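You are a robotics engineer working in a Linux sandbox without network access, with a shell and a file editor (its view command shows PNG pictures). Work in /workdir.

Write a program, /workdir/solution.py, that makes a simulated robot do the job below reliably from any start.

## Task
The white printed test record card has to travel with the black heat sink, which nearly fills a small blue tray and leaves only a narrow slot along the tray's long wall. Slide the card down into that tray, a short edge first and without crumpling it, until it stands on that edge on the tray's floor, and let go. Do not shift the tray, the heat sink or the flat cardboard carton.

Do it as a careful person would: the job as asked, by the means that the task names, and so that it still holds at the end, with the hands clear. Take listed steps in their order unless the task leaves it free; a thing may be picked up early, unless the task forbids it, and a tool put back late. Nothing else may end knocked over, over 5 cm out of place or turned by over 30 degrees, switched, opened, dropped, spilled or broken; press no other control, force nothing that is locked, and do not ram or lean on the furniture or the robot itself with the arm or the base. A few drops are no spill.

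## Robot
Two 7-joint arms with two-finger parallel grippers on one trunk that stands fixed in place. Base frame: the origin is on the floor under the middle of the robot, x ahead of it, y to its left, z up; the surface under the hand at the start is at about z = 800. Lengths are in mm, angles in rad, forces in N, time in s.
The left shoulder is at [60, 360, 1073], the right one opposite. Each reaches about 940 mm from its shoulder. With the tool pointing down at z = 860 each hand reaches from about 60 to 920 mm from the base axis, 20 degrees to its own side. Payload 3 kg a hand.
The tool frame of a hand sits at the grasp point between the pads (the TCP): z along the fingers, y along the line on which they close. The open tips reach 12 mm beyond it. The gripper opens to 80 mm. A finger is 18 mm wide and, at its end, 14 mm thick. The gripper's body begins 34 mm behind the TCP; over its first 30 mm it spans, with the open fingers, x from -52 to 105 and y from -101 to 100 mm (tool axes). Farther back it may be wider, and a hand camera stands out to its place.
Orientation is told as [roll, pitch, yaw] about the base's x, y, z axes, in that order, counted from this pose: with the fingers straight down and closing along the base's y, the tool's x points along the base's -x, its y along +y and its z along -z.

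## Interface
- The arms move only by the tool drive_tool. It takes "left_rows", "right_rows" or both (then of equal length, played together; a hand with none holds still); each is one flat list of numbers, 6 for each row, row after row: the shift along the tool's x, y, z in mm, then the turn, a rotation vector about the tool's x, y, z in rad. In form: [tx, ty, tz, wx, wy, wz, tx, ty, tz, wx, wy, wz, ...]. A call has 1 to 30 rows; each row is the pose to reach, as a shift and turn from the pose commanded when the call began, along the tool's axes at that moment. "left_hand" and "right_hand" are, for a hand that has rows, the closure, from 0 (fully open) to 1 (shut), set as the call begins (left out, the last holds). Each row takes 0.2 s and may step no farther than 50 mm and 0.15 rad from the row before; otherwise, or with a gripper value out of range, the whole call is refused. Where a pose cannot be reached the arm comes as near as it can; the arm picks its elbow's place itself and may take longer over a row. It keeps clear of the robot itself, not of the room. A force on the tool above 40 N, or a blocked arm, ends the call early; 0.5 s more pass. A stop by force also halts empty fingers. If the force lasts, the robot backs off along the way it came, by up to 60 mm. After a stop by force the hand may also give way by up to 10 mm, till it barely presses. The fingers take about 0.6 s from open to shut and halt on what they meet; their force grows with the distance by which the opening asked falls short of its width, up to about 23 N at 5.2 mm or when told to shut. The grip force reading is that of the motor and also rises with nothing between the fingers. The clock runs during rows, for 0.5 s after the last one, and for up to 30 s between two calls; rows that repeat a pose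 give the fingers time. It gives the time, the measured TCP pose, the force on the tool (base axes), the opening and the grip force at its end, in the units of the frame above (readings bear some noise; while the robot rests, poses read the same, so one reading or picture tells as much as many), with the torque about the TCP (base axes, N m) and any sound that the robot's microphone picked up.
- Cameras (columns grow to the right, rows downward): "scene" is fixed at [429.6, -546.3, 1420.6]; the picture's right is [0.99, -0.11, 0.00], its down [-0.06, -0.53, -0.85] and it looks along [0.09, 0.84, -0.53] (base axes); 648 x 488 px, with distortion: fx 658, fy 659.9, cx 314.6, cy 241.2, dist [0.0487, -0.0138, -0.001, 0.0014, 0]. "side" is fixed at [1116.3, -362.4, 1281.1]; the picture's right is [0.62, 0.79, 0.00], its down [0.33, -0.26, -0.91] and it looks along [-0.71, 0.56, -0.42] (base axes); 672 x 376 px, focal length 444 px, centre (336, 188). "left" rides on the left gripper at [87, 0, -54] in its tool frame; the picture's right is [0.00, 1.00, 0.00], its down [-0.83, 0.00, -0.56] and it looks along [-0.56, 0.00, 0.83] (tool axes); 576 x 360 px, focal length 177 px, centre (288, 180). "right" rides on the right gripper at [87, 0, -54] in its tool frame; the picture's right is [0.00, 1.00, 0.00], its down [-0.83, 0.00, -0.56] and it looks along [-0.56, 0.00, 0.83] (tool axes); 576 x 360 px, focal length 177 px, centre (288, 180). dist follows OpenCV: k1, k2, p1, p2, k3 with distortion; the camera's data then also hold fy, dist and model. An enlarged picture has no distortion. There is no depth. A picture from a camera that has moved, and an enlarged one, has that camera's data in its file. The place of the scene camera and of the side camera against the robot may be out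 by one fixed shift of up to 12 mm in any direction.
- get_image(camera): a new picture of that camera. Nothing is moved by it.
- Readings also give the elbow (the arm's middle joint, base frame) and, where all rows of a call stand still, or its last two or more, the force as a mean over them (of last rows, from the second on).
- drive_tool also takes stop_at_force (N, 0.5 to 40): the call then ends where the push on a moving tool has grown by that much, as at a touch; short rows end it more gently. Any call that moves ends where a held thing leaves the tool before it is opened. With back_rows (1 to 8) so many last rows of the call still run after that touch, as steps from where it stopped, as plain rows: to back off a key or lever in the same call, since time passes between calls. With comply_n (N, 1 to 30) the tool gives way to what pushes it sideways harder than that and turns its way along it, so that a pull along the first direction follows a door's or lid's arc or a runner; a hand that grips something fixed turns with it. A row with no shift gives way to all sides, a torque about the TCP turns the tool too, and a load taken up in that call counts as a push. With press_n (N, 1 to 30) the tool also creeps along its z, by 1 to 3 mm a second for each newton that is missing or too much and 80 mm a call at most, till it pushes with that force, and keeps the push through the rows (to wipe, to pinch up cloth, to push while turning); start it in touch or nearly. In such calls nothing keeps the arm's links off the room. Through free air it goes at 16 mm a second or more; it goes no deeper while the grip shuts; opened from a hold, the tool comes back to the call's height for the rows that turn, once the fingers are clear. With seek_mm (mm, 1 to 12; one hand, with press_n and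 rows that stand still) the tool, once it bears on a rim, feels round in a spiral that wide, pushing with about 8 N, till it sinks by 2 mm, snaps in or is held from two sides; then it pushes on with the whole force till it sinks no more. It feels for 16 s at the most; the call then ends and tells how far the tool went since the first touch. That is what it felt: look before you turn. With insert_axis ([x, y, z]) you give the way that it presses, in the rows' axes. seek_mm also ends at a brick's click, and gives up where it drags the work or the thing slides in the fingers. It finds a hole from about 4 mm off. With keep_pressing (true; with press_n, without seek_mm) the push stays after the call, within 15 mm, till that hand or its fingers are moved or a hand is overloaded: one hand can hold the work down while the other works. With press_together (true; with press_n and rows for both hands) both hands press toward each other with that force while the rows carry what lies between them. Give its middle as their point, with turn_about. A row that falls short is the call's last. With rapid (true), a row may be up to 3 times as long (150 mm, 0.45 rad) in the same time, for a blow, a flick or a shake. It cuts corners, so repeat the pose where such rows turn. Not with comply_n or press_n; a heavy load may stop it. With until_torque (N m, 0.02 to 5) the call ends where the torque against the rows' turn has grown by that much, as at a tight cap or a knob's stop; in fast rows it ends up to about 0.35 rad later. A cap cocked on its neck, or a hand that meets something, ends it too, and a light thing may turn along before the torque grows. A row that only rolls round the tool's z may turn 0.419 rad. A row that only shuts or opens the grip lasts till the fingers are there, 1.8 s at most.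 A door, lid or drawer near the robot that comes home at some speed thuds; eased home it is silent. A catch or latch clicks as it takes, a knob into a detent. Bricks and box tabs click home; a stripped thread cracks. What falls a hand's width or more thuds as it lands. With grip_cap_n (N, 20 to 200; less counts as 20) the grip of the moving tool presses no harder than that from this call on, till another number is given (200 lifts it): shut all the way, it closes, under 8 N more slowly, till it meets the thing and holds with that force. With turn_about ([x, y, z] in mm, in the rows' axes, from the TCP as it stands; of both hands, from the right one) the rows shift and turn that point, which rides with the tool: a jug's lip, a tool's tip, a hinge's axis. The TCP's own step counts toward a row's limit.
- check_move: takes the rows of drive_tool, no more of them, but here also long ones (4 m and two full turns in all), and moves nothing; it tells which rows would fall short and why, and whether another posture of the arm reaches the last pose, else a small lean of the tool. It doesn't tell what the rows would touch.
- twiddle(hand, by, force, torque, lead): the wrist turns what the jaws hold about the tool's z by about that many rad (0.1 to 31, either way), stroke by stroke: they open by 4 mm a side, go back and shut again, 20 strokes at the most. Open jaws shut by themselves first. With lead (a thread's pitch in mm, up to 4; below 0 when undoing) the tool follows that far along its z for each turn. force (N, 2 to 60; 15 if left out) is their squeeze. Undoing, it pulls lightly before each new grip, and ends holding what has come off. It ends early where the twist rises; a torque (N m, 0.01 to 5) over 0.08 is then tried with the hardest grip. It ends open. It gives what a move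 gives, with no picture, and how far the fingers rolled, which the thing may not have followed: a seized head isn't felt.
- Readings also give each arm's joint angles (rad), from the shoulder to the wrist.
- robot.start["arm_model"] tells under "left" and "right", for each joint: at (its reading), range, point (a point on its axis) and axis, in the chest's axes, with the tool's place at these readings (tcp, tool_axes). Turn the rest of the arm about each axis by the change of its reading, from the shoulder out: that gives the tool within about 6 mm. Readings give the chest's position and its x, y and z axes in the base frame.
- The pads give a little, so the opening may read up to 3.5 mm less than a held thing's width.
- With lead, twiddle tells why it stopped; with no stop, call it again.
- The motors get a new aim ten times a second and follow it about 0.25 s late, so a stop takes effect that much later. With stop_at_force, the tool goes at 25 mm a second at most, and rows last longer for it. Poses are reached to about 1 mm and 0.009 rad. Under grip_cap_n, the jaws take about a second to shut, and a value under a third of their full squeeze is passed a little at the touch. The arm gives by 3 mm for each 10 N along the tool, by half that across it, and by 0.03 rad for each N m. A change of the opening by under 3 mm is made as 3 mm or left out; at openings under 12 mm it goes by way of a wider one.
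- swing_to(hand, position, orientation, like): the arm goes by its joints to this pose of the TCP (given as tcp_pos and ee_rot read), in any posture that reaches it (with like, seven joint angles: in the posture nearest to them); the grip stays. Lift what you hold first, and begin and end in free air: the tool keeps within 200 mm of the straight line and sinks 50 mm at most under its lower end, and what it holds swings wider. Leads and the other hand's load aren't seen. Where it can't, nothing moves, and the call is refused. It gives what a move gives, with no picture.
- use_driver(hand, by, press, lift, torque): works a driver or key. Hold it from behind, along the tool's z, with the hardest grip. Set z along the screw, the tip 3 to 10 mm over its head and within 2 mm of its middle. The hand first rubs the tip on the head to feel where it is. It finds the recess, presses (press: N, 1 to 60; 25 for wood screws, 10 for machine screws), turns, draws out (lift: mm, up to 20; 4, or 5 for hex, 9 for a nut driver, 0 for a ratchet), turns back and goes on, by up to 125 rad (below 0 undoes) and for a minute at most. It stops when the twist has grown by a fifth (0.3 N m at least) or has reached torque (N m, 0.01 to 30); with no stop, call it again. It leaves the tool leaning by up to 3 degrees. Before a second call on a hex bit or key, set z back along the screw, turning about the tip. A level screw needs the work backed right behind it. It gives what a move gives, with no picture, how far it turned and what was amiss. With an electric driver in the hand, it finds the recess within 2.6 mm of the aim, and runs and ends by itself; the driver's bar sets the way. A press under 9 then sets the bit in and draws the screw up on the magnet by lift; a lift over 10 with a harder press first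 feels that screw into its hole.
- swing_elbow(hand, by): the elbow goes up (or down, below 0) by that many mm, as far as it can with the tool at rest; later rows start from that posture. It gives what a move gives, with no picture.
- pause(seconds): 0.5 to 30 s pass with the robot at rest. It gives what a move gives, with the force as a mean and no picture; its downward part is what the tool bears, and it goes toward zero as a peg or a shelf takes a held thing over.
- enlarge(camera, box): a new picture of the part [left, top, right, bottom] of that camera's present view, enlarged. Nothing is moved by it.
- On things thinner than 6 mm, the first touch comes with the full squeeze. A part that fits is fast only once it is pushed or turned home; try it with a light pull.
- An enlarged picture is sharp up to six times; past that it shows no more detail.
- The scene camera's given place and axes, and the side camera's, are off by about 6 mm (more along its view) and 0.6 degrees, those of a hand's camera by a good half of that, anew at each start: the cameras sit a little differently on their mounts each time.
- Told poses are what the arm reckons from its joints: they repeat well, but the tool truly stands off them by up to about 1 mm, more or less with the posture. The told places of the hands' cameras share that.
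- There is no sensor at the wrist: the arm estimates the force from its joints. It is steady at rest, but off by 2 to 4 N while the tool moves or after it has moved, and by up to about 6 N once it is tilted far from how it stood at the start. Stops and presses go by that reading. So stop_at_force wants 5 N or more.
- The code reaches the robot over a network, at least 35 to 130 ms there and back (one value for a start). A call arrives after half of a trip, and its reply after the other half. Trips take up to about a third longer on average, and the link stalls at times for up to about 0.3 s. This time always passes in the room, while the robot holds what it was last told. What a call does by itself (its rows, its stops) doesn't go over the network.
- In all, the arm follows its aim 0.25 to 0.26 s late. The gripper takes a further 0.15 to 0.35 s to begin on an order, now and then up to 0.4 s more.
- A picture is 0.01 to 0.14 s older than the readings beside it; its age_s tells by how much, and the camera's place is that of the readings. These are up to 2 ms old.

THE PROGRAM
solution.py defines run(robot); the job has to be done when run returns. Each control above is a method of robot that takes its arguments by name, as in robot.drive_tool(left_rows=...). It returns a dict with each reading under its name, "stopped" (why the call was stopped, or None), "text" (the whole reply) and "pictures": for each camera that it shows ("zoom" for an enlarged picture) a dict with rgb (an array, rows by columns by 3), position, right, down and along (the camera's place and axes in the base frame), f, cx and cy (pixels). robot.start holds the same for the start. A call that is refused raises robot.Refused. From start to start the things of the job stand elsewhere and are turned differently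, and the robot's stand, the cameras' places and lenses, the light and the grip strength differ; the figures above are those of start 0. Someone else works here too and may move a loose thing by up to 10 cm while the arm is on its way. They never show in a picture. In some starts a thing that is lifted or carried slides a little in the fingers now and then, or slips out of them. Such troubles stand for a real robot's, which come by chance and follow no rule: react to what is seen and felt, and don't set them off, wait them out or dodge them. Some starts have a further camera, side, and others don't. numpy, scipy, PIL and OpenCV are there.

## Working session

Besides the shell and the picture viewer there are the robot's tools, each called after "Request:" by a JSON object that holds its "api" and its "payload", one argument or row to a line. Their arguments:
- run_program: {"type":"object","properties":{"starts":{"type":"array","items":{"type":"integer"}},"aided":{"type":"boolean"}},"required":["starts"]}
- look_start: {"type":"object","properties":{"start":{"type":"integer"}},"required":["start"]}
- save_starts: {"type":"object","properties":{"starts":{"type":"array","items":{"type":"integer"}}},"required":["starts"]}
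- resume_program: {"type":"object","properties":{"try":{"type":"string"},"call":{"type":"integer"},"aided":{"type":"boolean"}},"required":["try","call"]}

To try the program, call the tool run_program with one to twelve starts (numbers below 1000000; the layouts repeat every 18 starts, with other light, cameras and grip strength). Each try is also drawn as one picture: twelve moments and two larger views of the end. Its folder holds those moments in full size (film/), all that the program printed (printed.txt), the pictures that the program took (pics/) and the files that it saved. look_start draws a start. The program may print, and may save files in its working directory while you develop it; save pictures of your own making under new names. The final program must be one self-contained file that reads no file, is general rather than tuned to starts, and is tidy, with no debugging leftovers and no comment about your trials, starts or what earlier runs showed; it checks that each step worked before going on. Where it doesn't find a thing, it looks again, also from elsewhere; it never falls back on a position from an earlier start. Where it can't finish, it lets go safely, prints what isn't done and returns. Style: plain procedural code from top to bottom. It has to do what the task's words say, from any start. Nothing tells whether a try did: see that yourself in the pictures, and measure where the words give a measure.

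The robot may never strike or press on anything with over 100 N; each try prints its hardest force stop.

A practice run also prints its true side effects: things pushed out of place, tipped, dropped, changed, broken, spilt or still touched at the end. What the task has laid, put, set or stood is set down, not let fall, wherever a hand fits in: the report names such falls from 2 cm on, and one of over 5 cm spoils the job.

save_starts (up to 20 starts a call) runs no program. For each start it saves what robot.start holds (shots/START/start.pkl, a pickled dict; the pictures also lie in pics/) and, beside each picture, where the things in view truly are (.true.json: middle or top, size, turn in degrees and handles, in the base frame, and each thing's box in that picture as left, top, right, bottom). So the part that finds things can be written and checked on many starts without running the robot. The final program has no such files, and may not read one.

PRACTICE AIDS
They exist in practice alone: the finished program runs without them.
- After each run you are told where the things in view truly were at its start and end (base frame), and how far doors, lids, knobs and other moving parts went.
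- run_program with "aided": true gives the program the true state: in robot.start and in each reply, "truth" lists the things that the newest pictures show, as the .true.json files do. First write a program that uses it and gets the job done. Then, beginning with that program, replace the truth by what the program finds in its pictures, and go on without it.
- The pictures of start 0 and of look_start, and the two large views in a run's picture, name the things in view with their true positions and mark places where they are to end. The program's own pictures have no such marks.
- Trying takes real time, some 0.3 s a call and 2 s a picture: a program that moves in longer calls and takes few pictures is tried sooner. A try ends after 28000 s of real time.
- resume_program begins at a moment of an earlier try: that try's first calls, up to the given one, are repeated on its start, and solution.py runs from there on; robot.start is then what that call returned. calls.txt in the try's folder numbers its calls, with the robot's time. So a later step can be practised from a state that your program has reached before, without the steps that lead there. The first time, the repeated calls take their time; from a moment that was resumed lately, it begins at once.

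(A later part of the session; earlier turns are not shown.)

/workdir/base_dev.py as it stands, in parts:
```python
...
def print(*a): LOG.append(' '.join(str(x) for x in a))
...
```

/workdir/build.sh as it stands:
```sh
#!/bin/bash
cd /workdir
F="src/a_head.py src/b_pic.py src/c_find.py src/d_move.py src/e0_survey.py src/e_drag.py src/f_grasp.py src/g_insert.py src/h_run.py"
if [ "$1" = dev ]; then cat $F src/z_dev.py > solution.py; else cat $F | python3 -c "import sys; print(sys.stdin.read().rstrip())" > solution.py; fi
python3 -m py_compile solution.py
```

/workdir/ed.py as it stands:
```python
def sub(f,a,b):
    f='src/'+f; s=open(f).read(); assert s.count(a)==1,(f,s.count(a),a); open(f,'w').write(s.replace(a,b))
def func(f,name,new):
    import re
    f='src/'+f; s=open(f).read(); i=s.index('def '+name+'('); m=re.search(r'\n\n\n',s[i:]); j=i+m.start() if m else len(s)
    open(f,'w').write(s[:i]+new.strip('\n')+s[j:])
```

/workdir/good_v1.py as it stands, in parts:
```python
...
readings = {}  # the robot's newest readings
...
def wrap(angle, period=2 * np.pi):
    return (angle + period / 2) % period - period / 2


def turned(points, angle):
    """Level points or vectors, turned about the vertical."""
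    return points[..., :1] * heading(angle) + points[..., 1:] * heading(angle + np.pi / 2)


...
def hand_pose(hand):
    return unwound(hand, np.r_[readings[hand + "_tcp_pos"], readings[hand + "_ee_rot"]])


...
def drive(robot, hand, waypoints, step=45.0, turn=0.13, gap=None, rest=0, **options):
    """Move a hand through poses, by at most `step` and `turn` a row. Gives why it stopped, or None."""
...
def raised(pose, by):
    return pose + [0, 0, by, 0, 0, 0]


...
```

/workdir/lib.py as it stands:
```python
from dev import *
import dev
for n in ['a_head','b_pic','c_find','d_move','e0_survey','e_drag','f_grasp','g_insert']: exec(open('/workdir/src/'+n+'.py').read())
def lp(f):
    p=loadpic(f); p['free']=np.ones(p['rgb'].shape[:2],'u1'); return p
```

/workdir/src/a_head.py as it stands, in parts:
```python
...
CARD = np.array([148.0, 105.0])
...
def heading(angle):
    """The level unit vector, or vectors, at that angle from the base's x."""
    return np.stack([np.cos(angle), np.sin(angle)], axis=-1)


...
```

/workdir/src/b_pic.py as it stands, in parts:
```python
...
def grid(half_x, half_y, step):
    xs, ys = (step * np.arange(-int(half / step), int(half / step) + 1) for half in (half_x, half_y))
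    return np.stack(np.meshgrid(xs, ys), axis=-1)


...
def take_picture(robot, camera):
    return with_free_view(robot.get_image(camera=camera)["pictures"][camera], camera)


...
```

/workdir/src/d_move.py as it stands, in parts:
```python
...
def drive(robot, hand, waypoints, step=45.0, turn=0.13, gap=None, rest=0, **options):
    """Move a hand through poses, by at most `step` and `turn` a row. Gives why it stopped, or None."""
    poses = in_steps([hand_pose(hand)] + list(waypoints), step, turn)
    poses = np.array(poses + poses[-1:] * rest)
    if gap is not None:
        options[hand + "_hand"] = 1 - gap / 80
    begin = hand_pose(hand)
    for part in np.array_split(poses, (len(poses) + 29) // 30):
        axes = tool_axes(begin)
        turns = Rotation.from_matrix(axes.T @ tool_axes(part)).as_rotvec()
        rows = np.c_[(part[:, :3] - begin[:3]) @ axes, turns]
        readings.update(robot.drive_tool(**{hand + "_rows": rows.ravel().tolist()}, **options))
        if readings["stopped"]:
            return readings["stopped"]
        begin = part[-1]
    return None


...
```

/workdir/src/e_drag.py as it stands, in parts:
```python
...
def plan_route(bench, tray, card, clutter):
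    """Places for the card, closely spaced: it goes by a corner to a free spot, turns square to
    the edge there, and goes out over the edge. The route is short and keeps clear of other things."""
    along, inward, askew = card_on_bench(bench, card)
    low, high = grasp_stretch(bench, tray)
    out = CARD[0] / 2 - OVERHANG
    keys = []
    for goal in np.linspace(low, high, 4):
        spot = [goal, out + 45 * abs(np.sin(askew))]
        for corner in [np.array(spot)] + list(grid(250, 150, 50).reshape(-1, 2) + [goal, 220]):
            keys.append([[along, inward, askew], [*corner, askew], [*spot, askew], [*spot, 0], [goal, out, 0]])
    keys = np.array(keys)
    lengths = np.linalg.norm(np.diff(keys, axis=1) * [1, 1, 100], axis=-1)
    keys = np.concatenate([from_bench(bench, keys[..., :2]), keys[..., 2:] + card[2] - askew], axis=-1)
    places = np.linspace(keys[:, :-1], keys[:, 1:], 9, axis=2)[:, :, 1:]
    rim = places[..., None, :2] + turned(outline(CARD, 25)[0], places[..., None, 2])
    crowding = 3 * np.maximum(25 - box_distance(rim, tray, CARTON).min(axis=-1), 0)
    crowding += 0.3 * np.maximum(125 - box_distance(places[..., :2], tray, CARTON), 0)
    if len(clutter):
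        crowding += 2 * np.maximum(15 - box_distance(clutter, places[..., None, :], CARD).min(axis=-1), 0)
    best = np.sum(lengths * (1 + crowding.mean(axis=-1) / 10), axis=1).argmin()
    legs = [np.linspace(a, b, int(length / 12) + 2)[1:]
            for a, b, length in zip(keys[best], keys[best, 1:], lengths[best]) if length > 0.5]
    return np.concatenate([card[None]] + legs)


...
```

View /workdir/runs/015_start226/pics/092_zoom.png

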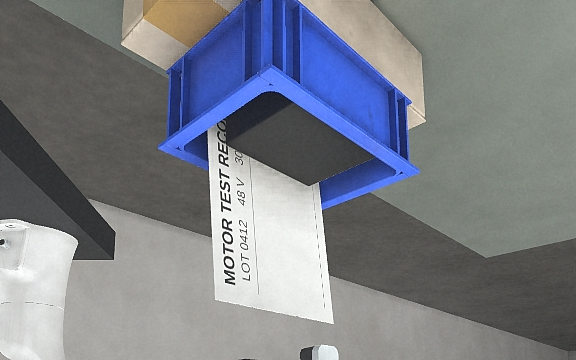

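Request:
{"api": "run_program", "payload": {
  "starts": [228,229,230,231,232,233,1234,5007,20020,77777,314159,999999]
}}

```text
start 228: the program ran to its end; ended at 125 s after 68 calls; force stops 1, the hardest at 40 N; side effects: none; picture: runs/016_start228/film.png
truly, at the start (base frame, mm): test record card middle [805.0, 40.0, 800.0], turned 66.0 degrees; small box top [547.0, 207.0, 862.0], turned -45.0 degrees; heat sink middle [552.0, 212.0, 885.0], turned -45.0 degrees; small blue tray middle [547.0, 207.0, 885.0], turned -45.0 degrees; flat carton middle [544.0, 205.0, 829.0], turned -45.0 degrees; steel pin middle [933.0, 99.0, 804.0], turned -45.0 degrees
truly, at the end (base frame, mm): test record card middle [531.0, 193.0, 936.0], turned -135.0 degrees; small box top [547.0, 207.0, 862.0], turned -45.0 degrees; heat sink middle [552.0, 212.0, 885.0], turned -45.0 degrees; small blue tray middle [547.0, 207.0, 885.0], turned -45.0 degrees; flat carton middle [544.0, 205.0, 829.0], turned -45.0 degrees
The card stands in the slot.

start 229: the program ran to its end; ended at 109 s after 57 calls; force stops 0; side effects: none; picture: runs/016_start229/film.png
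truly, at the start (base frame, mm): test record card middle [769.0, -25.0, 800.0], turned -166.0 degrees; small box top [625.0, 130.0, 862.0], turned -45.0 degrees; heat sink middle [630.0, 135.0, 885.0], turned -45.0 degrees; small blue tray middle [625.0, 130.0, 885.0], turned -45.0 degrees; flat carton middle [623.0, 128.0, 829.0], turned -45.0 degrees
truly, at the end (base frame, mm): test record card middle [611.0, 115.0, 936.0], turned 45.0 degrees; small box top [625.0, 130.0, 862.0], turned -45.0 degrees; heat sink middle [630.0, 135.0, 885.0], turned -45.0 degrees
The card stands in the slot.

start 230: the program ran to its end; ended at 144 s after 66 calls; force stops 0; side effects: none; picture: runs/016_start230/film.png
truly, at the start (base frame, mm): test record card middle [684.0, 257.0, 800.0], turned 103.0 degrees; small box top [494.0, 190.0, 862.0], turned -45.0 degrees; heat sink middle [499.0, 195.0, 885.0], turned -45.0 degrees; small blue tray middle [494.0, 190.0, 885.0], turned -45.0 degrees; flat carton middle [491.0, 188.0, 829.0], turned -45.0 degrees; steel pin middle [880.0, 82.0, 804.0], turned -45.0 degrees
truly, at the end (base frame, mm): test record card middle [479.0, 175.0, 936.0], turned -135.0 degrees; small box top [494.0, 190.0, 862.0], turned -45.0 degrees; heat sink middle [499.0, 195.0, 885.0], turned -45.0 degrees; small blue tray middle [494.0, 190.0, 885.0], turned -45.0 degrees; flat carton middle [491.0, 188.0, 829.0], turned -45.0 degrees
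The card stands in the slot.

start 231: the program ran to its end; ended at 77 s after 45 calls; force stops 0; side effects: none; picture: runs/016_start231/film.png
truly, at the start (base frame, mm): test record card middle [700.0, -23.0, 800.0], turned 50.0 degrees; small box top [460.0, 223.0, 862.0], turned -45.0 degrees; heat sink middle [465.0, 229.0, 885.0], turned -45.0 degrees; small blue tray middle [460.0, 223.0, 885.0], turned -45.0 degrees; flat carton middle [457.0, 221.0, 829.0], turned -45.0 degrees; parts bin middle [813.0, 467.0, 863.0], turned -45.0 degrees; blue screw tray middle [686.0, 615.0, 831.0], turned -45.0 degrees
truly, at the end (base frame, mm): test record card middle [445.0, 209.0, 936.0], turned -135.0 degrees; heat sink middle [465.0, 229.0, 885.0], turned -45.0 degrees; small blue tray middle [460.0, 223.0, 885.0], turned -45.0 degrees; flat carton middle [457.0, 221.0, 829.0], turned -45.0 degrees
The card stands in the slot.

start 232: the program ran to its end; ended at 126 s after 64 calls; force stops 0; side effects: none; picture: runs/016_start232/film.png
truly, at the start (base frame, mm): test record card middle [914.0, -129.0, 800.0], turned -45.0 degrees; small box top [686.0, 120.0, 862.0], turned -45.0 degrees; heat sink middle [691.0, 125.0, 885.0], turned -45.0 degrees; small blue tray middle [686.0, 120.0, 885.0], turned -45.0 degrees; flat carton middle [684.0, 118.0, 829.0], turned -45.0 degrees
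truly, at the end (base frame, mm): test record card middle [670.0, 106.0, 936.0], turned 45.0 degrees; small box top [686.0, 120.0, 862.0], turned -45.0 degrees
The card stands in the slot.

start 233: the program ran to its end; ended at 116 s after 67 calls; force stops 0; side effects: none; picture: runs/016_start233/film.png
truly, at the start (base frame, mm): test record card middle [883.0, -145.0, 800.0], turned 73.0 degrees; small box top [573.0, 111.0, 862.0], turned -45.0 degrees; heat sink middle [578.0, 116.0, 885.0], turned -45.0 degrees; small blue tray middle [573.0, 111.0, 885.0], turned -45.0 degrees; flat carton middle [571.0, 108.0, 829.0], turned -45.0 degrees; parts bin middle [848.0, 432.0, 863.0], turned -45.0 degrees; steel pin middle [960.0, 3.0, 804.0], turned -45.0 degrees
truly, at the end (base frame, mm): test record card middle [558.0, 97.0, 936.0], turned -135.0 degrees; small box top [573.0, 111.0, 862.0], turned -45.0 degrees; heat sink middle [578.0, 116.0, 885.0], turned -45.0 degrees; small blue tray middle [573.0, 111.0, 885.0], turned -45.0 degrees
The card stands in the slot.

start 1234: the program ran to its end; ended at 113 s after 58 calls; force stops 0; side effects: none; picture: runs/016_start1234/film.png
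truly, at the start (base frame, mm): test record card middle [791.0, 94.0, 800.0], turned 129.0 degrees; small box top [525.0, 229.0, 862.0], turned -45.0 degrees; heat sink middle [530.0, 234.0, 885.0], turned -45.0 degrees; small blue tray middle [525.0, 229.0, 885.0], turned -45.0 degrees; flat carton middle [523.0, 227.0, 829.0], turned -45.0 degrees
truly, at the end (base frame, mm): test record card middle [509.0, 215.0, 936.0], turned -135.0 degrees; small box top [525.0, 229.0, 862.0], turned -45.0 degrees; heat sink middle [530.0, 234.0, 885.0], turned -45.0 degrees; small blue tray middle [525.0, 229.0, 885.0], turned -45.0 degrees; flat carton middle [523.0, 227.0, 829.0], turned -45.0 degrees
The card stands in the slot.

start 5007: the program ran to its end; ended at 104 s after 65 calls; force stops 0; side effects: none; picture: runs/016_start5007/film.png
truly, at the start (base frame, mm): test record card middle [811.0, -122.0, 800.0], turned -127.0 degrees; small box top [469.0, 144.0, 862.0], turned -45.0 degrees; heat sink middle [474.0, 149.0, 885.0], turned -45.0 degrees; small blue tray middle [469.0, 144.0, 885.0], turned -45.0 degrees; flat carton middle [467.0, 141.0, 829.0], turned -45.0 degrees; parts bin middle [778.0, 431.0, 863.0], turned -45.0 degrees; blue screw tray middle [651.0, 580.0, 831.0], turned -45.0 degrees
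truly, at the end (base frame, mm): test record card middle [453.0, 129.0, 936.0], turned 45.0 degrees; small box top [469.0, 144.0, 862.0], turned -45.0 degrees; heat sink middle [474.0, 149.0, 885.0], turned -45.0 degrees; small blue tray middle [469.0, 144.0, 885.0], turned -45.0 degrees; flat carton middle [467.0, 141.0, 829.0], turned -45.0 degrees; blue screw tray middle [651.0, 580.0, 831.0], turned -45.0 degrees
The card stands in the slot.

start 20020: the program ran to its end; ended at 106 s after 60 calls; force stops 0; side effects: none; picture: runs/016_start20020/film.png
truly, at the start (base frame, mm): test record card middle [861.0, -142.0, 800.0], turned 172.0 degrees; small box top [639.0, 144.0, 862.0], turned -45.0 degrees; heat sink middle [644.0, 149.0, 885.0], turned -45.0 degrees; small blue tray middle [639.0, 144.0, 885.0], turned -45.0 degrees; flat carton middle [637.0, 142.0, 829.0], turned -45.0 degrees; parts bin middle [813.0, 467.0, 863.0], turned -45.0 degrees
truly, at the end (base frame, mm): test record card middle [624.0, 130.0, 936.0], turned 45.0 degrees; small box top [639.0, 144.0, 862.0], turned -45.0 degrees; heat sink middle [644.0, 149.0, 885.0], turned -45.0 degrees; small blue tray middle [639.0, 144.0, 885.0], turned -45.0 degrees
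The card stands in the slot.

start 77777: the program ran to its end; ended at 116 s after 67 calls; force stops 0; side effects: none; picture: runs/016_start77777/film.png
truly, at the start (base frame, mm): test record card middle [883.0, -145.0, 800.0], turned 73.0 degrees; small box top [573.0, 110.0, 862.0], turned -45.0 degrees; heat sink middle [578.0, 115.0, 885.0], turned -45.0 degrees; small blue tray middle [573.0, 110.0, 885.0], turned -45.0 degrees; flat carton middle [571.0, 108.0, 829.0], turned -45.0 degrees
truly, at the end (base frame, mm): test record card middle [556.0, 96.0, 936.0], turned -135.0 degrees; small box top [573.0, 110.0, 862.0], turned -45.0 degrees; heat sink middle [578.0, 115.0, 885.0], turned -45.0 degrees; small blue tray middle [573.0, 110.0, 885.0], turned -45.0 degrees
The card stands in the slot.

start 314159: the program ran to its end; ended at 108 s after 60 calls; force stops 0; side effects: none; picture: runs/016_start314159/film.png
truly, at the start (base frame, mm): test record card middle [742.0, -84.0, 800.0], turned -94.0 degrees; small box top [521.0, 162.0, 862.0], turned -45.0 degrees; heat sink middle [526.0, 167.0, 885.0], turned -45.0 degrees; small blue tray middle [521.0, 162.0, 885.0], turned -45.0 degrees; flat carton middle [519.0, 160.0, 829.0], turned -45.0 degrees
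truly, at the end (base frame, mm): test record card middle [505.0, 147.0, 936.0], turned 45.0 degrees; small box top [521.0, 162.0, 862.0], turned -45.0 degrees; heat sink middle [526.0, 167.0, 885.0], turned -45.0 degrees; small blue tray middle [521.0, 162.0, 885.0], turned -45.0 degrees; flat carton middle [519.0, 160.0, 829.0], turned -45.0 degrees
The card stands in the slot.

start 999999: the program ran to its end; ended at 99 s after 55 calls; force stops 0; side effects: none; picture: runs/016_start999999/film.png
truly, at the start (base frame, mm): test record card middle [849.0, -175.0, 800.0], turned 172.0 degrees; small box top [568.0, 115.0, 862.0], turned -45.0 degrees; heat sink middle [573.0, 120.0, 885.0], turned -45.0 degrees; small blue tray middle [568.0, 115.0, 885.0], turned -45.0 degrees; flat carton middle [566.0, 113.0, 829.0], turned -45.0 degrees; parts bin middle [813.0, 467.0, 863.0], turned -45.0 degrees
truly, at the end (base frame, mm): test record card middle [552.0, 102.0, 936.0], turned 45.0 degrees; small box top [568.0, 115.0, 862.0], turned -45.0 degrees; heat sink middle [573.0, 120.0, 885.0], turned -45.0 degrees; small blue tray middle [568.0, 115.0, 885.0], turned -45.0 degrees
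The card stands in the slot.
```

```bash
cd /workdir && paste -sd' ' runs/016_start228/calls.txt | sed 's/ s /s:/g; s/drive_tool/D/g; s/get_image/img/g' | fold -w 200; ls runs/016_start228/pics | grep png | paste -sd' '
```

```text
1 7.4s:D 2 7.5s:img 3 7.8s:enlarge 4 10.1s:D 5 12.5s:D 6 12.6s:img 7 16.6s:D 8 23.3s:D 9 23.4s:img 10 24.4s:D 11 25.9s:D 12 26.0s:img 13 27.4s:D 14 31.7s:D 15 32.9s:D 16 36.7s:D 17 40.5s:D 18 43.8s:D 
19 43.8s:img 20 47.2s:D 21 47.3s:img 22 49.1s:D 23 50.4s:D 24 50.5s:img 25 52.0s:D 26 53.8s:D 27 55.0s:D 28 58.0s:D 29 58.0s:img 30 61.9s:D 31 62.0s:img 32 63.0s:D 33 64.3s:D 34 64.4s:img 35 65.9s:D 3
6 67.1s:D 37 68.3s:D 38 71.3s:D 39 71.3s:img 40 76.4s:D 41 76.5s:img 42 76.6s:enlarge 43 80.3s:D 44 80.4s:img 45 81.9s:D 46 84.7s:D 47 86.9s:D 48 88.1s:D 49 93.1s:D 50 97.4s:D 51 97.5s:enlarge 52 99.3
s:D 53 99.4s:enlarge 54 102.2s:D 55 102.3s:enlarge 56 104.1s:D 57 104.2s:enlarge 58 105.3s:D 59 105.4s:enlarge 60 107.3s:D 61 109.1s:D 62 110.5s:D 63 112.3s:D 64 114.3s:D 65 115.7s:D 66 115.8s:enlarge
 67 120.6s:D 68 124.7s:D
000_left.png 000_right.png 000_scene.png 000_side.png 003_left.png 004_zoom.png 008_right.png 012_left.png 015_left.png 024_right.png 027_right.png 030_right.png 036_right.png 039_right.png 042_right.png 048_right.png 051_left.png 052_zoom.png 054_right.png 064_zoom.png 067_zoom.png 069_zoom.png 071_zoom.png 074_zoom.png 082_zoom.png
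```

View /workdir/runs/016_start228/film.png

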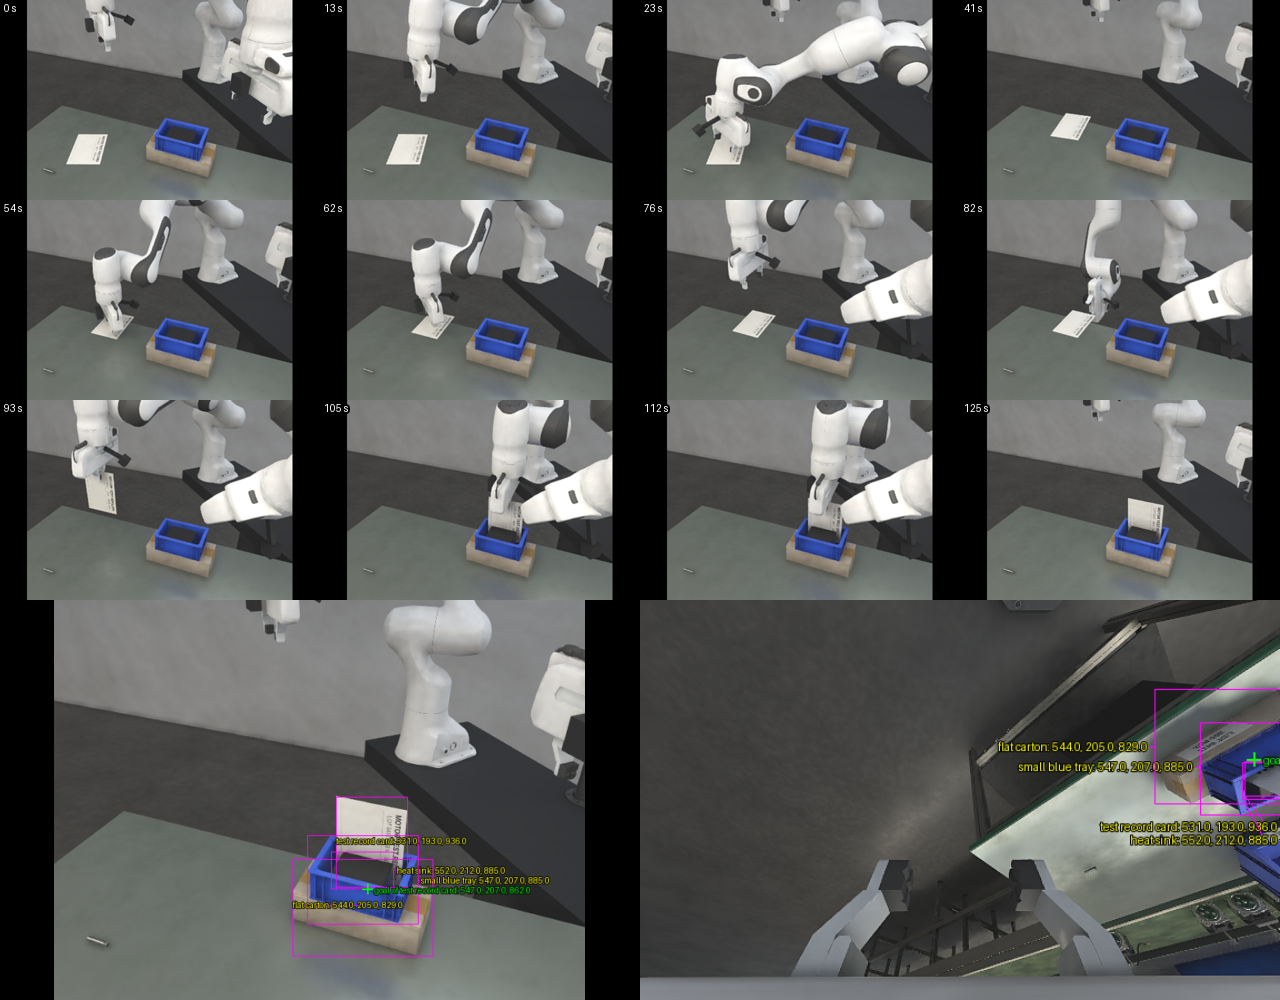

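```bash
cd /workdir && cat > solution.py <<'E'
def run(robot):
    print("\n".join(l for l in robot.start["text"].split("\n") if "chest" not in l))
E
```

```text
(no output)
```

Request:
{"api": "resume_program", "payload": {
  "try": "016_start228",
  "call": 26,
  "aided": true
}}

```text
start 228: the program ran to its end; ended at 54 s after 0 calls; force stops 1, the hardest at 40 N; side effects: test card is still touched; picture: runs/017_start228/film.png
truly, at the start (base frame, mm): test record card middle [805.0, 40.0, 800.0], turned 66.0 degrees; small box top [547.0, 207.0, 862.0], turned -45.0 degrees; heat sink middle [552.0, 212.0, 885.0], turned -45.0 degrees; small blue tray middle [547.0, 207.0, 885.0], turned -45.0 degrees; flat carton middle [544.0, 205.0, 829.0], turned -45.0 degrees; steel pin middle [933.0, 99.0, 804.0], turned -45.0 degrees
truly, at the end (base frame, mm): test record card middle [692.0, -57.0, 800.0], turned 46.0 degrees; steel pin middle [933.0, 99.0, 804.0], turned -45.0 degrees; flat carton middle [544.0, 205.0, 829.0], turned -45.0 degrees; small blue tray middle [547.0, 207.0, 885.0], turned -45.0 degrees; heat sink middle [552.0, 212.0, 885.0], turned -45.0 degrees
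clock: 53.8
left_tcp_pos: [399.6, 430.0, 1129.7]
left_ee_rot: [-0.002, -0.002, -0.002]
left_contact_force: [0.0, -0.7, 1.2]
left_wrist_torque: [-0.04, 0.27, 0.29]
left_finger_gap: 79.9
left_gripper_force: 0.1
left_joint angles: [-0.183, -0.672, -0.016, 2.545, -0.009, 1.269, -0.195]
left_elbow: [-70.0, 336.9, 1372.1]
right_tcp_pos: [702.8, -43.1, 812.2]
right_ee_rot: [0.0, -0.007, 0.014]
right_contact_force: [0.3, 0.5, 17.2]
right_wrist_torque: [-0.17, -0.04, 0.21]
right_finger_gap: 79.7
right_gripper_force: 0.1
right_joint angles: [0.375, 0.848, 0.103, 1.478, -0.11, 0.815, 0.504]
right_elbow: [328.1, -245.1, 1220.0]
right joints allow a turn about the tool's z of: [1.92, -4.538]
stops so far: 1, the hardest at 40 N
```

Request:
{"api": "resume_program", "payload": {
  "try": "016_start228",
  "call": 14,
  "aided": true
}}

```text
start 228: the program ran to its end; ended at 32 s after 0 calls; force stops 1, the hardest at 40 N; side effects: test card is still touched; picture: runs/018_start228/film.png
truly, at the start (base frame, mm): test record card middle [805.0, 40.0, 800.0], turned 66.0 degrees; small box top [547.0, 207.0, 862.0], turned -45.0 degrees; heat sink middle [552.0, 212.0, 885.0], turned -45.0 degrees; small blue tray middle [547.0, 207.0, 885.0], turned -45.0 degrees; flat carton middle [544.0, 205.0, 829.0], turned -45.0 degrees; steel pin middle [933.0, 99.0, 804.0], turned -45.0 degrees
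truly, at the end (base frame, mm): test record card middle [701.0, -51.0, 800.0], turned 54.0 degrees; steel pin middle [933.0, 99.0, 804.0], turned -45.0 degrees; flat carton middle [544.0, 205.0, 829.0], turned -45.0 degrees; small blue tray middle [547.0, 207.0, 885.0], turned -45.0 degrees; heat sink middle [552.0, 212.0, 885.0], turned -45.0 degrees
clock: 31.7
left_tcp_pos: [710.2, -36.9, 814.7]
left_ee_rot: [0.0, 0.25, -2.994]
left_contact_force: [-0.3, 0.0, 0.8]
left_wrist_torque: [-0.19, 0.18, 0.08]
left_finger_gap: 79.9
left_gripper_force: 0.1
left_joint angles: [0.382, 0.932, 0.244, 1.388, -0.55, 0.709, -2.084]
left_elbow: [332.1, 229.0, 1196.9]
right_tcp_pos: [500.6, -301.3, 1129.2]
right_ee_rot: [0.002, 0.0, 0.002]
right_contact_force: [-0.8, -0.4, -0.1]
right_wrist_torque: [-0.1, -0.06, -0.07]
right_finger_gap: 79.9
right_gripper_force: 0.1
right_joint angles: [0.201, -0.353, -0.061, 2.292, -0.021, 1.201, 0.15]
right_elbow: [30.1, -371.1, 1398.0]
left joints allow a turn about the tool's z of: [1.745, -4.712]
stops so far: 1, the hardest at 40 N
stopped in row 19 (left hand): the force on the tool passed its limit at 40 N (the readings are from after the stop); the commanded pose is now the measured one
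```

```bash
cd /workdir && cp good_v1.py solution.py
```

```text
(no output)
```

```bash
cd /workdir && grep -B8 -A4 "passed its limit" runs/010_start40/log.txt | cut -c1-230; grep -m1 "bench" runs/010_start40/log.txt
cp good_v1.py solution.py; cat >> solution.py <<'E'


U=np.array([1,-1,0])/2**.5; V=np.array([1,1,0])/2**.5
def truth(robot):
    o=robot.get_image(camera='right')
    for t in o['truth']:
        if t['name']=='test record card': return np.r_[t['centre'][:2],np.radians(t['yaw'])]
def run(robot):
    readings.update(robot.start)
    rng=np.random.default_rng(1)
    press=dict(press_n=17,insert_axis=[0,0,1])
    edge=415
    for inward in (50,110,65,110):
        stops=[]
        for k in range(24):
            card=truth(robot); card[2]=np.pi/4+wrap(card[2]-np.pi/4,np.pi)
            now=hand_pose('right')
            off=turned(now[:2]-card[:2],-card[2]); dy=now[5]-card[2]
            goal=np.r_[(520+rng.uniform(0,20))*U[:2]+(edge+inward)*V[:2],np.pi/4+(rng.uniform(0.6,0.8))*(-1)**k]
            ways=list(np.linspace(card,goal,12)[1:])
            poses=[np.r_[c[:2]+turned(off,c[2]),812.5,0,0,c[2]+dy] for c in ways]
            poses=[np.r_[p[:2],now[2],p[3:]] for p in poses]
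            drive(robot,'right',[np.r_[now[:3],0,0,now[5]]],rest=2,**press)
            s=drive(robot,'right',poses,step=14,turn=0.07,**press)
            if s: 
                c=truth(robot); stops.append((k,s[:20],round(c[:2]@V[:2]-edge),round(np.degrees(wrap(c[2]-np.pi/4,np.pi)))))
        print(inward,stops,np.round(off))
E
```

```text
  drive e1.9/0.003 r t=22.4 uvz 704.1 507.2 846.5 [-2.000e-03  4.830e-01  2.484e+00] F [-0.9, 1.3, 0.0] gap 79.9 q [0.2, 1.11, 0.24, 1.0, -0.8, 0.89, -1.74] el 1142 
    [get_image right] true card uvz 709 508 800 yaw 172 tilt 0 z [800.0, 800.0]
    lying card uv 710.3 507.1 yaw -7.5
  drive e1.8/0.002 r t=23.6 uvz 703.7 505.0 821.6 [-2.000e-03  4.820e-01  2.484e+00] F [-0.3, 0.8, 0.8] gap 79.9 q [0.2, 1.15, 0.22, 0.99, -0.8, 0.87, -1.72] el 1130 
  drive e12.3/0.002 r t=25.2 uvz 704.0 506.3 815.3 [0.    0.482 2.485] F [0.0, 1.0, 1.0] gap 79.9 q [0.21, 1.17, 0.22, 0.97, -0.8, 0.87, -1.73] el 1123 stopped in row 4 (right hand): the force on the tool changed by as much as was
    [get_image right] true card uvz 709 510 800 yaw 172 tilt 0 z [800.0, 800.0]
    lying card uv 712.4 508.3 yaw -7.5
  drive e0.8/0.002 r t=26.8 uvz 704.3 506.6 814.8 [-2.000e-03  4.820e-01  2.485e+00] F [1.8, 0.9, 15.9] gap 79.9 q [0.21, 1.17, 0.22, 0.96, -0.8, 0.87, -1.73] el 1121 
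  drive e12.9/0.375 r t=31.6 uvz 617.1 426.5 815.2 [0.    0.478 3.032] F [-0.8, 0.3, 0.8] gap 79.9 q [0.08, 0.78, 0.24, 1.74, -1.08, 0.35, -1.85] el 1243 stopped in row 22 (right hand): the force on the tool passed its limit at 40
  drive e0.9/0.002 r t=32.8 uvz 617.2 425.8 849.5 [-2.000e-03  4.780e-01  3.033e+00] F [0.0, 0.7, -1.2] gap 79.9 q [0.04, 0.7, 0.28, 1.78, -1.02, 0.39, -1.91] el 1263 
  drive e0.3/0.002 r t=41.4 uvz 656.8 480.7 1005.7 [ 0.002 -0.103 -0.279] F [0.0, 0.5, -0.9] gap 79.9 q [0.29, 0.8, 0.05, 1.06, -0.1, 1.2, 0.63] el 1235 
    [get_image right] true card uvz 619 433 800 yaw -157 tilt 0 z [800.0, 800.0]
    lying card uv 614.2 430.2 yaw 23.2
    bench ('358.9 -45.00', np.float64(-359.0), np.float64(543.0))
```

Request:
{"api": "resume_program", "payload": {
  "try": "016_start228",
  "call": 26,
  "aided": true
}}

```text
start 228: the program ran to its end; ended at 667 s after 290 calls; force stops 0; side effects: test card is still touched; picture: runs/019_start228/film.png
truly, at the start (base frame, mm): test record card middle [805.0, 40.0, 800.0], turned 66.0 degrees; small box top [547.0, 207.0, 862.0], turned -45.0 degrees; heat sink middle [552.0, 212.0, 885.0], turned -45.0 degrees; small blue tray middle [547.0, 207.0, 885.0], turned -45.0 degrees; flat carton middle [544.0, 205.0, 829.0], turned -45.0 degrees; steel pin middle [933.0, 99.0, 804.0], turned -45.0 degrees
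truly, at the end (base frame, mm): test record card middle [750.0, -8.0, 800.0], turned 6.0 degrees; steel pin middle [933.0, 99.0, 804.0], turned -45.0 degrees; flat carton middle [544.0, 205.0, 829.0], turned -45.0 degrees; small blue tray middle [547.0, 207.0, 885.0], turned -45.0 degrees; heat sink middle [552.0, 212.0, 885.0], turned -45.0 degrees
50 [] [17.  2.]
110 [] [15.  4.]
65 [] [14.  5.]
110 [] [13.  6.]
```

```bash
cd /workdir && cp solution.py exp_turn.py; cp good_v1.py solution.py
```

```text
(no output)
```

```bash
cd /workdir && cp good_v1.py solution.py; cat >> solution.py <<'E'


U=np.array([1,-1,0])/2**.5; V=np.array([1,1,0])/2**.5
def truth(robot):
    o=robot.get_image(camera='right')
    for t in o['truth']:
        if t['name']=='test record card': 
            c=np.r_[t['centre'][:2],np.radians(t['yaw'])]; c[2]=np.pi/4+wrap(c[2]-np.pi/4,np.pi); return c
def run(robot):
    readings.update(robot.start)
    edge=415
    for force in (27,22,17,13,10):
        rng=np.random.default_rng(1)
        press=dict(press_n=force,insert_axis=[0,0,1])
        stops=[]; slips=[]; ends=[]
        card=truth(robot)
        for k in range(14):
            drive(robot,'right',[raised(hand_pose('right'),10)])
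            off=np.array([rng.choice([-18,0,18]),0.]); dy=-np.pi/4
            P=lambda c,z: np.r_[c[:2]+turned(off,c[2]),z,0,0,c[2]+dy]
            drive(robot,'right',[P(card,821)])
            drive(robot,'right',[P(card,800)],step=4,stop_at_force=6)
            z=hand_pose('right')[2]
            drive(robot,'right',[P(card,z)],rest=3,**press)
            goal=np.r_[((500,640)[k%2]+rng.uniform(0,20))*U[:2]+(edge+(60,110)[k%2])*V[:2],np.pi/4+(rng.uniform(0.2,0.5))*(-1)**k]
            mid=np.r_[goal[:2],card[2]]
            ways=list(np.linspace(card,mid,13)[1:])+list(np.linspace(mid,goal,7)[1:])
            s=drive(robot,'right',[P(c,z) for c in ways],step=14,turn=0.07,**press)
            card=truth(robot); now=hand_pose('right')
            slips.append((round(np.linalg.norm(P(card,z)[:2]-now[:2])),round(np.degrees(card[2]+dy-now[5]))))
            ends.append(round(readings['right_contact_force'][2]))
            if s: stops.append((k,s[11:18]))
        print(force,'stops',stops,'\n  slips',slips,'\n  F',ends)
E
```

```text
(no output)
```

Request:
{"api": "resume_program", "payload": {
  "try": "016_start228",
  "call": 26,
  "aided": true
}}

```text
start 228: the program ran to its end; ended at 550 s after 425 calls; force stops 5, the hardest at 40 N; side effects: test card is still touched; picture: runs/020_start228/film.png
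truly, at the start (base frame, mm): test record card middle [805.0, 40.0, 800.0], turned 66.0 degrees; small box top [547.0, 207.0, 862.0], turned -45.0 degrees; heat sink middle [552.0, 212.0, 885.0], turned -45.0 degrees; small blue tray middle [547.0, 207.0, 885.0], turned -45.0 degrees; flat carton middle [544.0, 205.0, 829.0], turned -45.0 degrees; steel pin middle [933.0, 99.0, 804.0], turned -45.0 degrees
truly, at the end (base frame, mm): test record card middle [802.0, -73.0, 800.0], turned 67.0 degrees; steel pin middle [933.0, 99.0, 804.0], turned -45.0 degrees; heat sink middle [552.0, 212.0, 885.0], turned -45.0 degrees; small blue tray middle [547.0, 207.0, 885.0], turned -45.0 degrees; flat carton middle [544.0, 205.0, 829.0], turned -45.0 degrees
27 stops [(7, 'row 3 ('), (9, 'row 2 ('), (11, 'row 2 ('), (13, 'row 4 (')] 
  slips [(4, 0), (3, 0), (15, 0), (1, 0), (17, 1), (18, 1), (1, 0), (12, 0), (0, -1), (25, 0), (1, 0), (29, 0), (1, 0), (1, 0)] 
  F [26, 27, 4, 25, 17, 7, 29, 2, 27, 4, 29, 4, 27, 7]
22 stops [] 
  slips [(0, -1), (6, 0), (19, 0), (2, 0), (19, 0), (17, 0), (0, 0), (7, 0), (3, -1), (9, 0), (11, 0), (6, -1), (5, 0), (7, 1)] 
  F [22, 20, 13, 23, 13, 6, 22, 21, 21, 22, 21, 20, 22, 19]
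17 stops [] 
  slips [(3, 0), (7, -1), (20, -2), (1, 1), (18, 1), (16, 0), (7, -1), (6, 2), (9, 0), (9, 0), (5, -1), (9, -1), (4, 0), (9, 1)] 
  F [17, 17, 10, 17, 9, 3, 17, 16, 17, 17, 16, 18, 17, 16]
13 stops [(7, 'row 2 (')] 
  slips [(6, 1), (9, 0), (16, 0), (1, 0), (16, 0), (13, 0), (11, -2), (2, 0), (1, 0), (13, -1), (6, -1), (9, 0), (7, 0), (12, 0)] 
  F [12, 13, 6, 13, 4, 0, 12, 1, 14, 12, 12, 13, 12, 13]
10 stops [] 
  slips [(9, 1), (13, 0), (15, 0), (10, 1), (15, 0), (11, 0), (13, -2), (10, 2), (16, -2), (15, 0), (8, -2), (14, 0), (8, -1), (17, 1)] 
  F [9, 10, 10, 12, 5, 1, 13, 8, 8, 10, 9, 10, 9, 8]
```

```bash
cd /workdir && cp solution.py exp_turn.py; cp good_v1.py solution.py
```

```text
(no output)
```

```bash
cd /workdir && cp good_v1.py solution.py; cat >> solution.py <<'E'


U=np.array([1,-1,0])/2**.5; V=np.array([1,1,0])/2**.5
def truth(robot):
    o=robot.get_image(camera='right')
    for t in o['truth']:
        if t['name']=='test record card': 
            c=np.r_[t['centre'][:2],np.radians(t['yaw'])]; c[2]=np.pi/4+wrap(c[2]-np.pi/4,np.pi); return c
def run(robot):
    readings.update(robot.start)
    edge=415
    for force,inward in ((27,50),(27,115),(27,50),(27,115)):
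        rng=np.random.default_rng(1)
        press=dict(press_n=force,insert_axis=[0,0,1])
        stops=[]; slips=[]; ends=[]
        card=truth(robot)
        for k in range(14):
            drive(robot,'right',[raised(hand_pose('right'),10)])
            off=np.array([25,0.]); dy=-np.pi/4
            P=lambda c,z: np.r_[c[:2]+turned(off,c[2]),z,0,0,c[2]+dy]
            drive(robot,'right',[P(card,821)])
            drive(robot,'right',[P(card,800)],step=4,stop_at_force=6)
            z=hand_pose('right')[2]
            drive(robot,'right',[P(card,z)],rest=3,**press)
            goal=np.r_[((500,620)[k%2]+rng.uniform(0,20))*U[:2]+(edge+inward+(0,25)[k%2])*V[:2],np.pi/4+(rng.uniform(0.2,0.5))*(-1)**k]
            mid=np.r_[goal[:2],card[2]]
            ways=list(np.linspace(card,mid,13)[1:])+list(np.linspace(mid,goal,7)[1:])
            s=drive(robot,'right',[P(c,z) for c in ways],step=14,turn=0.07,**press)
            card=truth(robot); now=hand_pose('right')
            slips.append((round(np.linalg.norm(P(card,z)[:2]-now[:2])),round(np.degrees(card[2]+dy-now[5]))))
            ends.append(round(readings['right_contact_force'][2]))
            if s: stops.append((k,s[11:18]))
        print(force,inward,'stops',stops,'\n  slips',slips,'\n  F',ends)
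E
```

```text
(no output)
```

Request:
{"api": "resume_program", "payload": {
  "try": "016_start228",
  "call": 26,
  "aided": true
}}

```text
start 228: the program ran to its end; ended at 430 s after 340 calls; force stops 19, the hardest at 40 N; side effects: test card is still touched; picture: runs/021_start228/film.png
truly, at the start (base frame, mm): test record card middle [805.0, 40.0, 800.0], turned 66.0 degrees; small box top [547.0, 207.0, 862.0], turned -45.0 degrees; heat sink middle [552.0, 212.0, 885.0], turned -45.0 degrees; small blue tray middle [547.0, 207.0, 885.0], turned -45.0 degrees; flat carton middle [544.0, 205.0, 829.0], turned -45.0 degrees; steel pin middle [933.0, 99.0, 804.0], turned -45.0 degrees
truly, at the end (base frame, mm): test record card middle [758.0, 9.0, 800.0], turned 67.0 degrees; steel pin middle [933.0, 99.0, 804.0], turned -45.0 degrees; flat carton middle [544.0, 205.0, 829.0], turned -45.0 degrees; small blue tray middle [547.0, 207.0, 885.0], turned -45.0 degrees; heat sink middle [552.0, 212.0, 885.0], turned -45.0 degrees
27 50 stops [(0, 'row 13 '), (1, 'row 6 ('), (3, 'row 15 '), (5, 'row 7 ('), (7, 'row 16 '), (9, 'row 11 '), (11, 'row 6 ('), (13, 'row 17 ')] 
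  slips [(3, 0), (1, 0), (1, 0), (1, 0), (1, 0), (1, -1), (2, 0), (3, 0), (1, 1), (1, 0), (1, 1), (0, 0), (2, 0), (3, 1)] 
  F [3, 2, 25, 5, 27, 3, 26, 3, 27, 3, 28, 3, 27, 2]
27 115 stops [(0, 'row 3 ('), (2, 'row 13 ')] 
  slips [(2, -1), (1, 1), (2, -1), (1, 0), (2, 1), (4, 0), (4, 0), (3, 0), (6, 0), (5, 0), (5, 0), (5, 0), (3, 0), (3, 0)] 
  F [0, 23, 2, 22, 26, 24, 6, 1, 27, 24, 6, 5, 9, 8]
27 50 stops [(1, 'row 9 ('), (3, 'row 7 ('), (5, 'row 7 ('), (7, 'row 14 '), (9, 'row 2 ('), (11, 'row 11 '), (13, 'row 6 (')] 
  slips [(11, 0), (10, 0), (2, 0), (1, 0), (1, 0), (2, 0), (2, -1), (2, 0), (2, 0), (1, 0), (1, 0), (2, 0), (2, 0), (1, 0)] 
  F [28, 5, 26, 3, 26, 3, 27, 4, 24, 3, 26, 4, 26, 2]
27 115 stops [(0, 'row 7 ('), (2, 'row 11 ')] 
  slips [(1, 0), (1, 0), (1, 0), (1, 0), (3, 0), (2, 0), (3, -1), (3, 0), (4, 0), (4, 0), (3, -1), (2, 0), (3, 0), (2, 0)] 
  F [2, 27, 3, 24, 29, 24, 28, 31, 11, 0, 10, 5, 1, 4]
```

```bash
cd /workdir && cp solution.py exp_turn.py; cp good_v1.py solution.py
```

```text
(no output)
```

```bash
cd /workdir && cat t7.py; cp -r src src_v1; (time python3 t7.py 4 7 16) 2>&1 | tail -40
```

```text
from lib import *
import sys,json,glob
from multiprocessing import Pool
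U2=np.array([1,-1])/2**.5; V2=np.array([1,1])/2**.5
for h in PARKED: readings[h+'_tcp_pos']=PARKED[h][:3]; readings[h+'_ee_rot']=PARKED[h][3:]
def layout(s):
    st=load(s); pics={c:(readings.update({k:v for k,v in st.items() if k!='pictures'}) or with_free_view(p,c)) for c,p in st['pictures'].items()}
    bench=spot_bench([pics['left'],pics['right']])
    T={}
    for f in glob.glob(f'shots/{s}/pics/*.true.json'):
        j=json.load(open(f))
        for t in (j if isinstance(j,list) else j['things']): T[t['name']]=t
    tray=np.r_[T['small blue tray']['centre'][:2],-np.pi/4]; c=T['test record card']
    return bench,tray,np.r_[c['centre'][:2],np.radians(c['yaw'])]
def job(s):
    bench,tray,card0=layout(s); out=[]
    v0=bench['edge'][:2]@V2; ul=(bench['edge'][:2]@U2)+bench['left']
    tall=np.array([u*U2+v*V2 for u in np.arange(ul,ul+430,10) for v in (v0+470,v0+500)])
    for d,a in [(0,0)]+[(100,a) for a in np.arange(12)*np.pi/6]:
        card=card0+np.r_[d*heading(a-np.pi/4),0]; c0=card.copy()
        rim=card[:2]+turned(outline(CARD,20)[0],card[2])
        if box_distance(rim,tray,CARTON).min()<3 or bench_margin(bench,card[:2])<25: continue
        seq=[]
        try:
            for k in range(10):
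                if ready_to_grasp(bench,tray,card): break
                r=plan_route(bench,tray,card,tall); h,g,hold,n=plan_drag(bench,tray,r,tall,[]); card=r[n-1]; seq.append('%s%d/%.2f:%d'%(h[0],g,hold[3],n))
            else: seq.append('FAIL many')
        except Unfinished: seq.append('FAIL')
        out.append((s,int(c0[:2]@U2),int(c0[:2]@V2),seq))
    return s,int(tray[:2]@U2),int(tray[:2]@V2),out
with Pool(2) as P:
    for s,u,v,out in P.imap(job,map(int,sys.argv[1:])):
        print(s,'tray',u,v,len(out),out[0][1:],flush=True)
        for o in out:
            dr,dl=np.hypot(o[1]-297,o[2]+212),np.hypot(o[1]+212,o[2]-297)
            if "FAIL" in o[3][-1:] or len(o[3])>3 or dr>1880: print("    ",o[1:],"R %d L %d"%(dr,dl))
4 tray 350 553 13 (709, 508, ['r62/0.00:11', 'r78/0.00:13', 'r62/0.00:2'])
     (759, 595, ['r0/0.48:10', 'r62/0.00:10', 'r78/0.00:13', 'r62/0.00:2']) R 929 L 1015
7 tray 334 482 10 (569, 586, ['r62/0.25:10', 'r78/0.00:14', 'r62/0.00:2'])
     (655, 636, ['r62/0.48:10', 'r62/0.00:12', 'r78/0.00:7', 'r62/0.00:2']) R 920 L 930
     (619, 672, ['r0/0.48:12', 'r62/0.00:13', 'r78/0.00:7', 'r62/0.00:2']) R 940 L 911
16 tray 399 570 13 (737, 555, ['r62/0.48:10', 'r78/0.00:16', 'r62/0.00:3', 'r62/0.00:2'])
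     (737, 555, ['r62/0.48:10', 'r78/0.00:16', 'r62/0.00:3', 'r62/0.00:2']) R 884 L 983
     (837, 555, ['r0/0.60:14', 'r78/0.25:19', 'r62/0.00:3', 'r62/0.00:2']) R 938 L 1080
     (824, 605, ['FAIL']) R 972 L 1080
     (787, 641, ['FAIL']) R 983 L 1056
     (737, 655, ['FAIL']) R 972 L 1014
     (687, 641, ['r0/0.60:11', 'r78/0.25:20', 'r62/0.00:3', 'r62/0.00:2']) R 937 L 962
     (824, 505, ['r0/0.48:15', 'r78/0.00:16', 'r62/0.00:3', 'r62/0.00:2']) R 889 L 1056

real	0m28.815s
user	0m45.168s
sys	0m1.672s
```

```bash
cd /workdir && python3 - <<'E'
from ed import *
sub('e_drag.py','''    """Places for the card, closely spaced: it goes by a corner to a free spot, turns square to
    the edge there, and goes out over the edge. The route is short and keeps clear of other things."""''',
'''    """Places for the card, closely spaced: by a corner to a free spot, and from there out over the edge
    while it turns square, so that no jutting part comes back and catches on the edge. The route is
    short and keeps clear of other things."""''')
sub('e_drag.py','''    keys = []
    for goal in np.linspace(low, high, 4):
        spot = [goal, out + 45 * abs(np.sin(askew))]
        for corner in [np.array(spot)] + list(grid(250, 150, 50).reshape(-1, 2) + [goal, 220]):
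            keys.append([[along, inward, askew], [*corner, askew], [*spot, askew], [*spot, 0], [goal, out, 0]])
''','''    last_turn = np.clip(askew, -0.9, 0.9)
    run_up = out + 58 * abs(last_turn)
    if inward < CARD @ np.abs(heading(askew)) / 2:
        run_up = np.clip(inward, out, run_up)
    keys = []
    for goal in np.linspace(low, high, 4):
        spot = [goal, run_up]
        for corner in [spot] + list(grid(250, 150, 50).reshape(-1, 2) + [goal, 220]):
            keys.append([[along, inward, askew], [*corner, askew], [*spot, askew], [*spot, last_turn],
                         [goal, out, 0]])
''')
E
(time python3 t7.py 0 1 2 3 4 5 6 7 8 9 10 11 12 13 14 15 16 17) 2>&1 | tail -80
```

```text
0 tray 200 482 13 (467, 497, ['r62/0.00:13'])
1 tray 350 566 7 (726, 425, ['r78/0.00:19'])
2 tray 356 533 6 (603, 455, ['r78/0.00:14'])
3 tray 229 433 13 (659, 487, ['r62/0.00:11', 'r62/0.00:5'])
4 tray 350 553 13 (709, 508, ['r62/0.00:13', 'r78/0.00:8'])
5 tray 253 482 10 (584, 465, ['r78/0.00:11'])
6 tray 399 505 12 (699, 436, ['r62/0.00:11'])
7 tray 334 482 10 (569, 586, ['r62/0.25:10', 'r78/0.00:11'])
8 tray 350 422 10 (721, 473, ['r62/0.00:8', 'r62/0.00:7'])
9 tray 320 482 10 (724, 476, ['r62/0.00:16', 'r78/0.00:5'])
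10 tray 209 533 13 (492, 625, ['l78/0.00:27'])
11 tray 260 482 6 (700, 438, ['r78/0.00:23'])
12 tray 240 533 13 (540, 597, ['l78/0.25:16'])
13 tray 350 533 9 (561, 526, ['r62/0.00:13', 'r78/0.00:5'])
14 tray 214 483 10 (301, 665, ['l78/0.00:39'])
15 tray 166 483 12 (510, 479, ['r62/0.00:9'])
16 tray 399 570 13 (737, 555, ['r62/0.48:9', 'r78/0.25:16'])
     (824, 605, ['FAIL']) R 972 L 1080
     (787, 641, ['FAIL']) R 983 L 1056
     (737, 655, ['FAIL']) R 972 L 1014
17 tray 327 482 13 (726, 521, ['r62/0.25:10', 'r78/0.00:9'])
     (776, 608, ['FAIL']) R 949 L 1035

real	1m52.041s
user	3m24.391s
sys	0m6.730s
```

```bash
cd /workdir && ./build.sh dev
```

```text
(no output)
```

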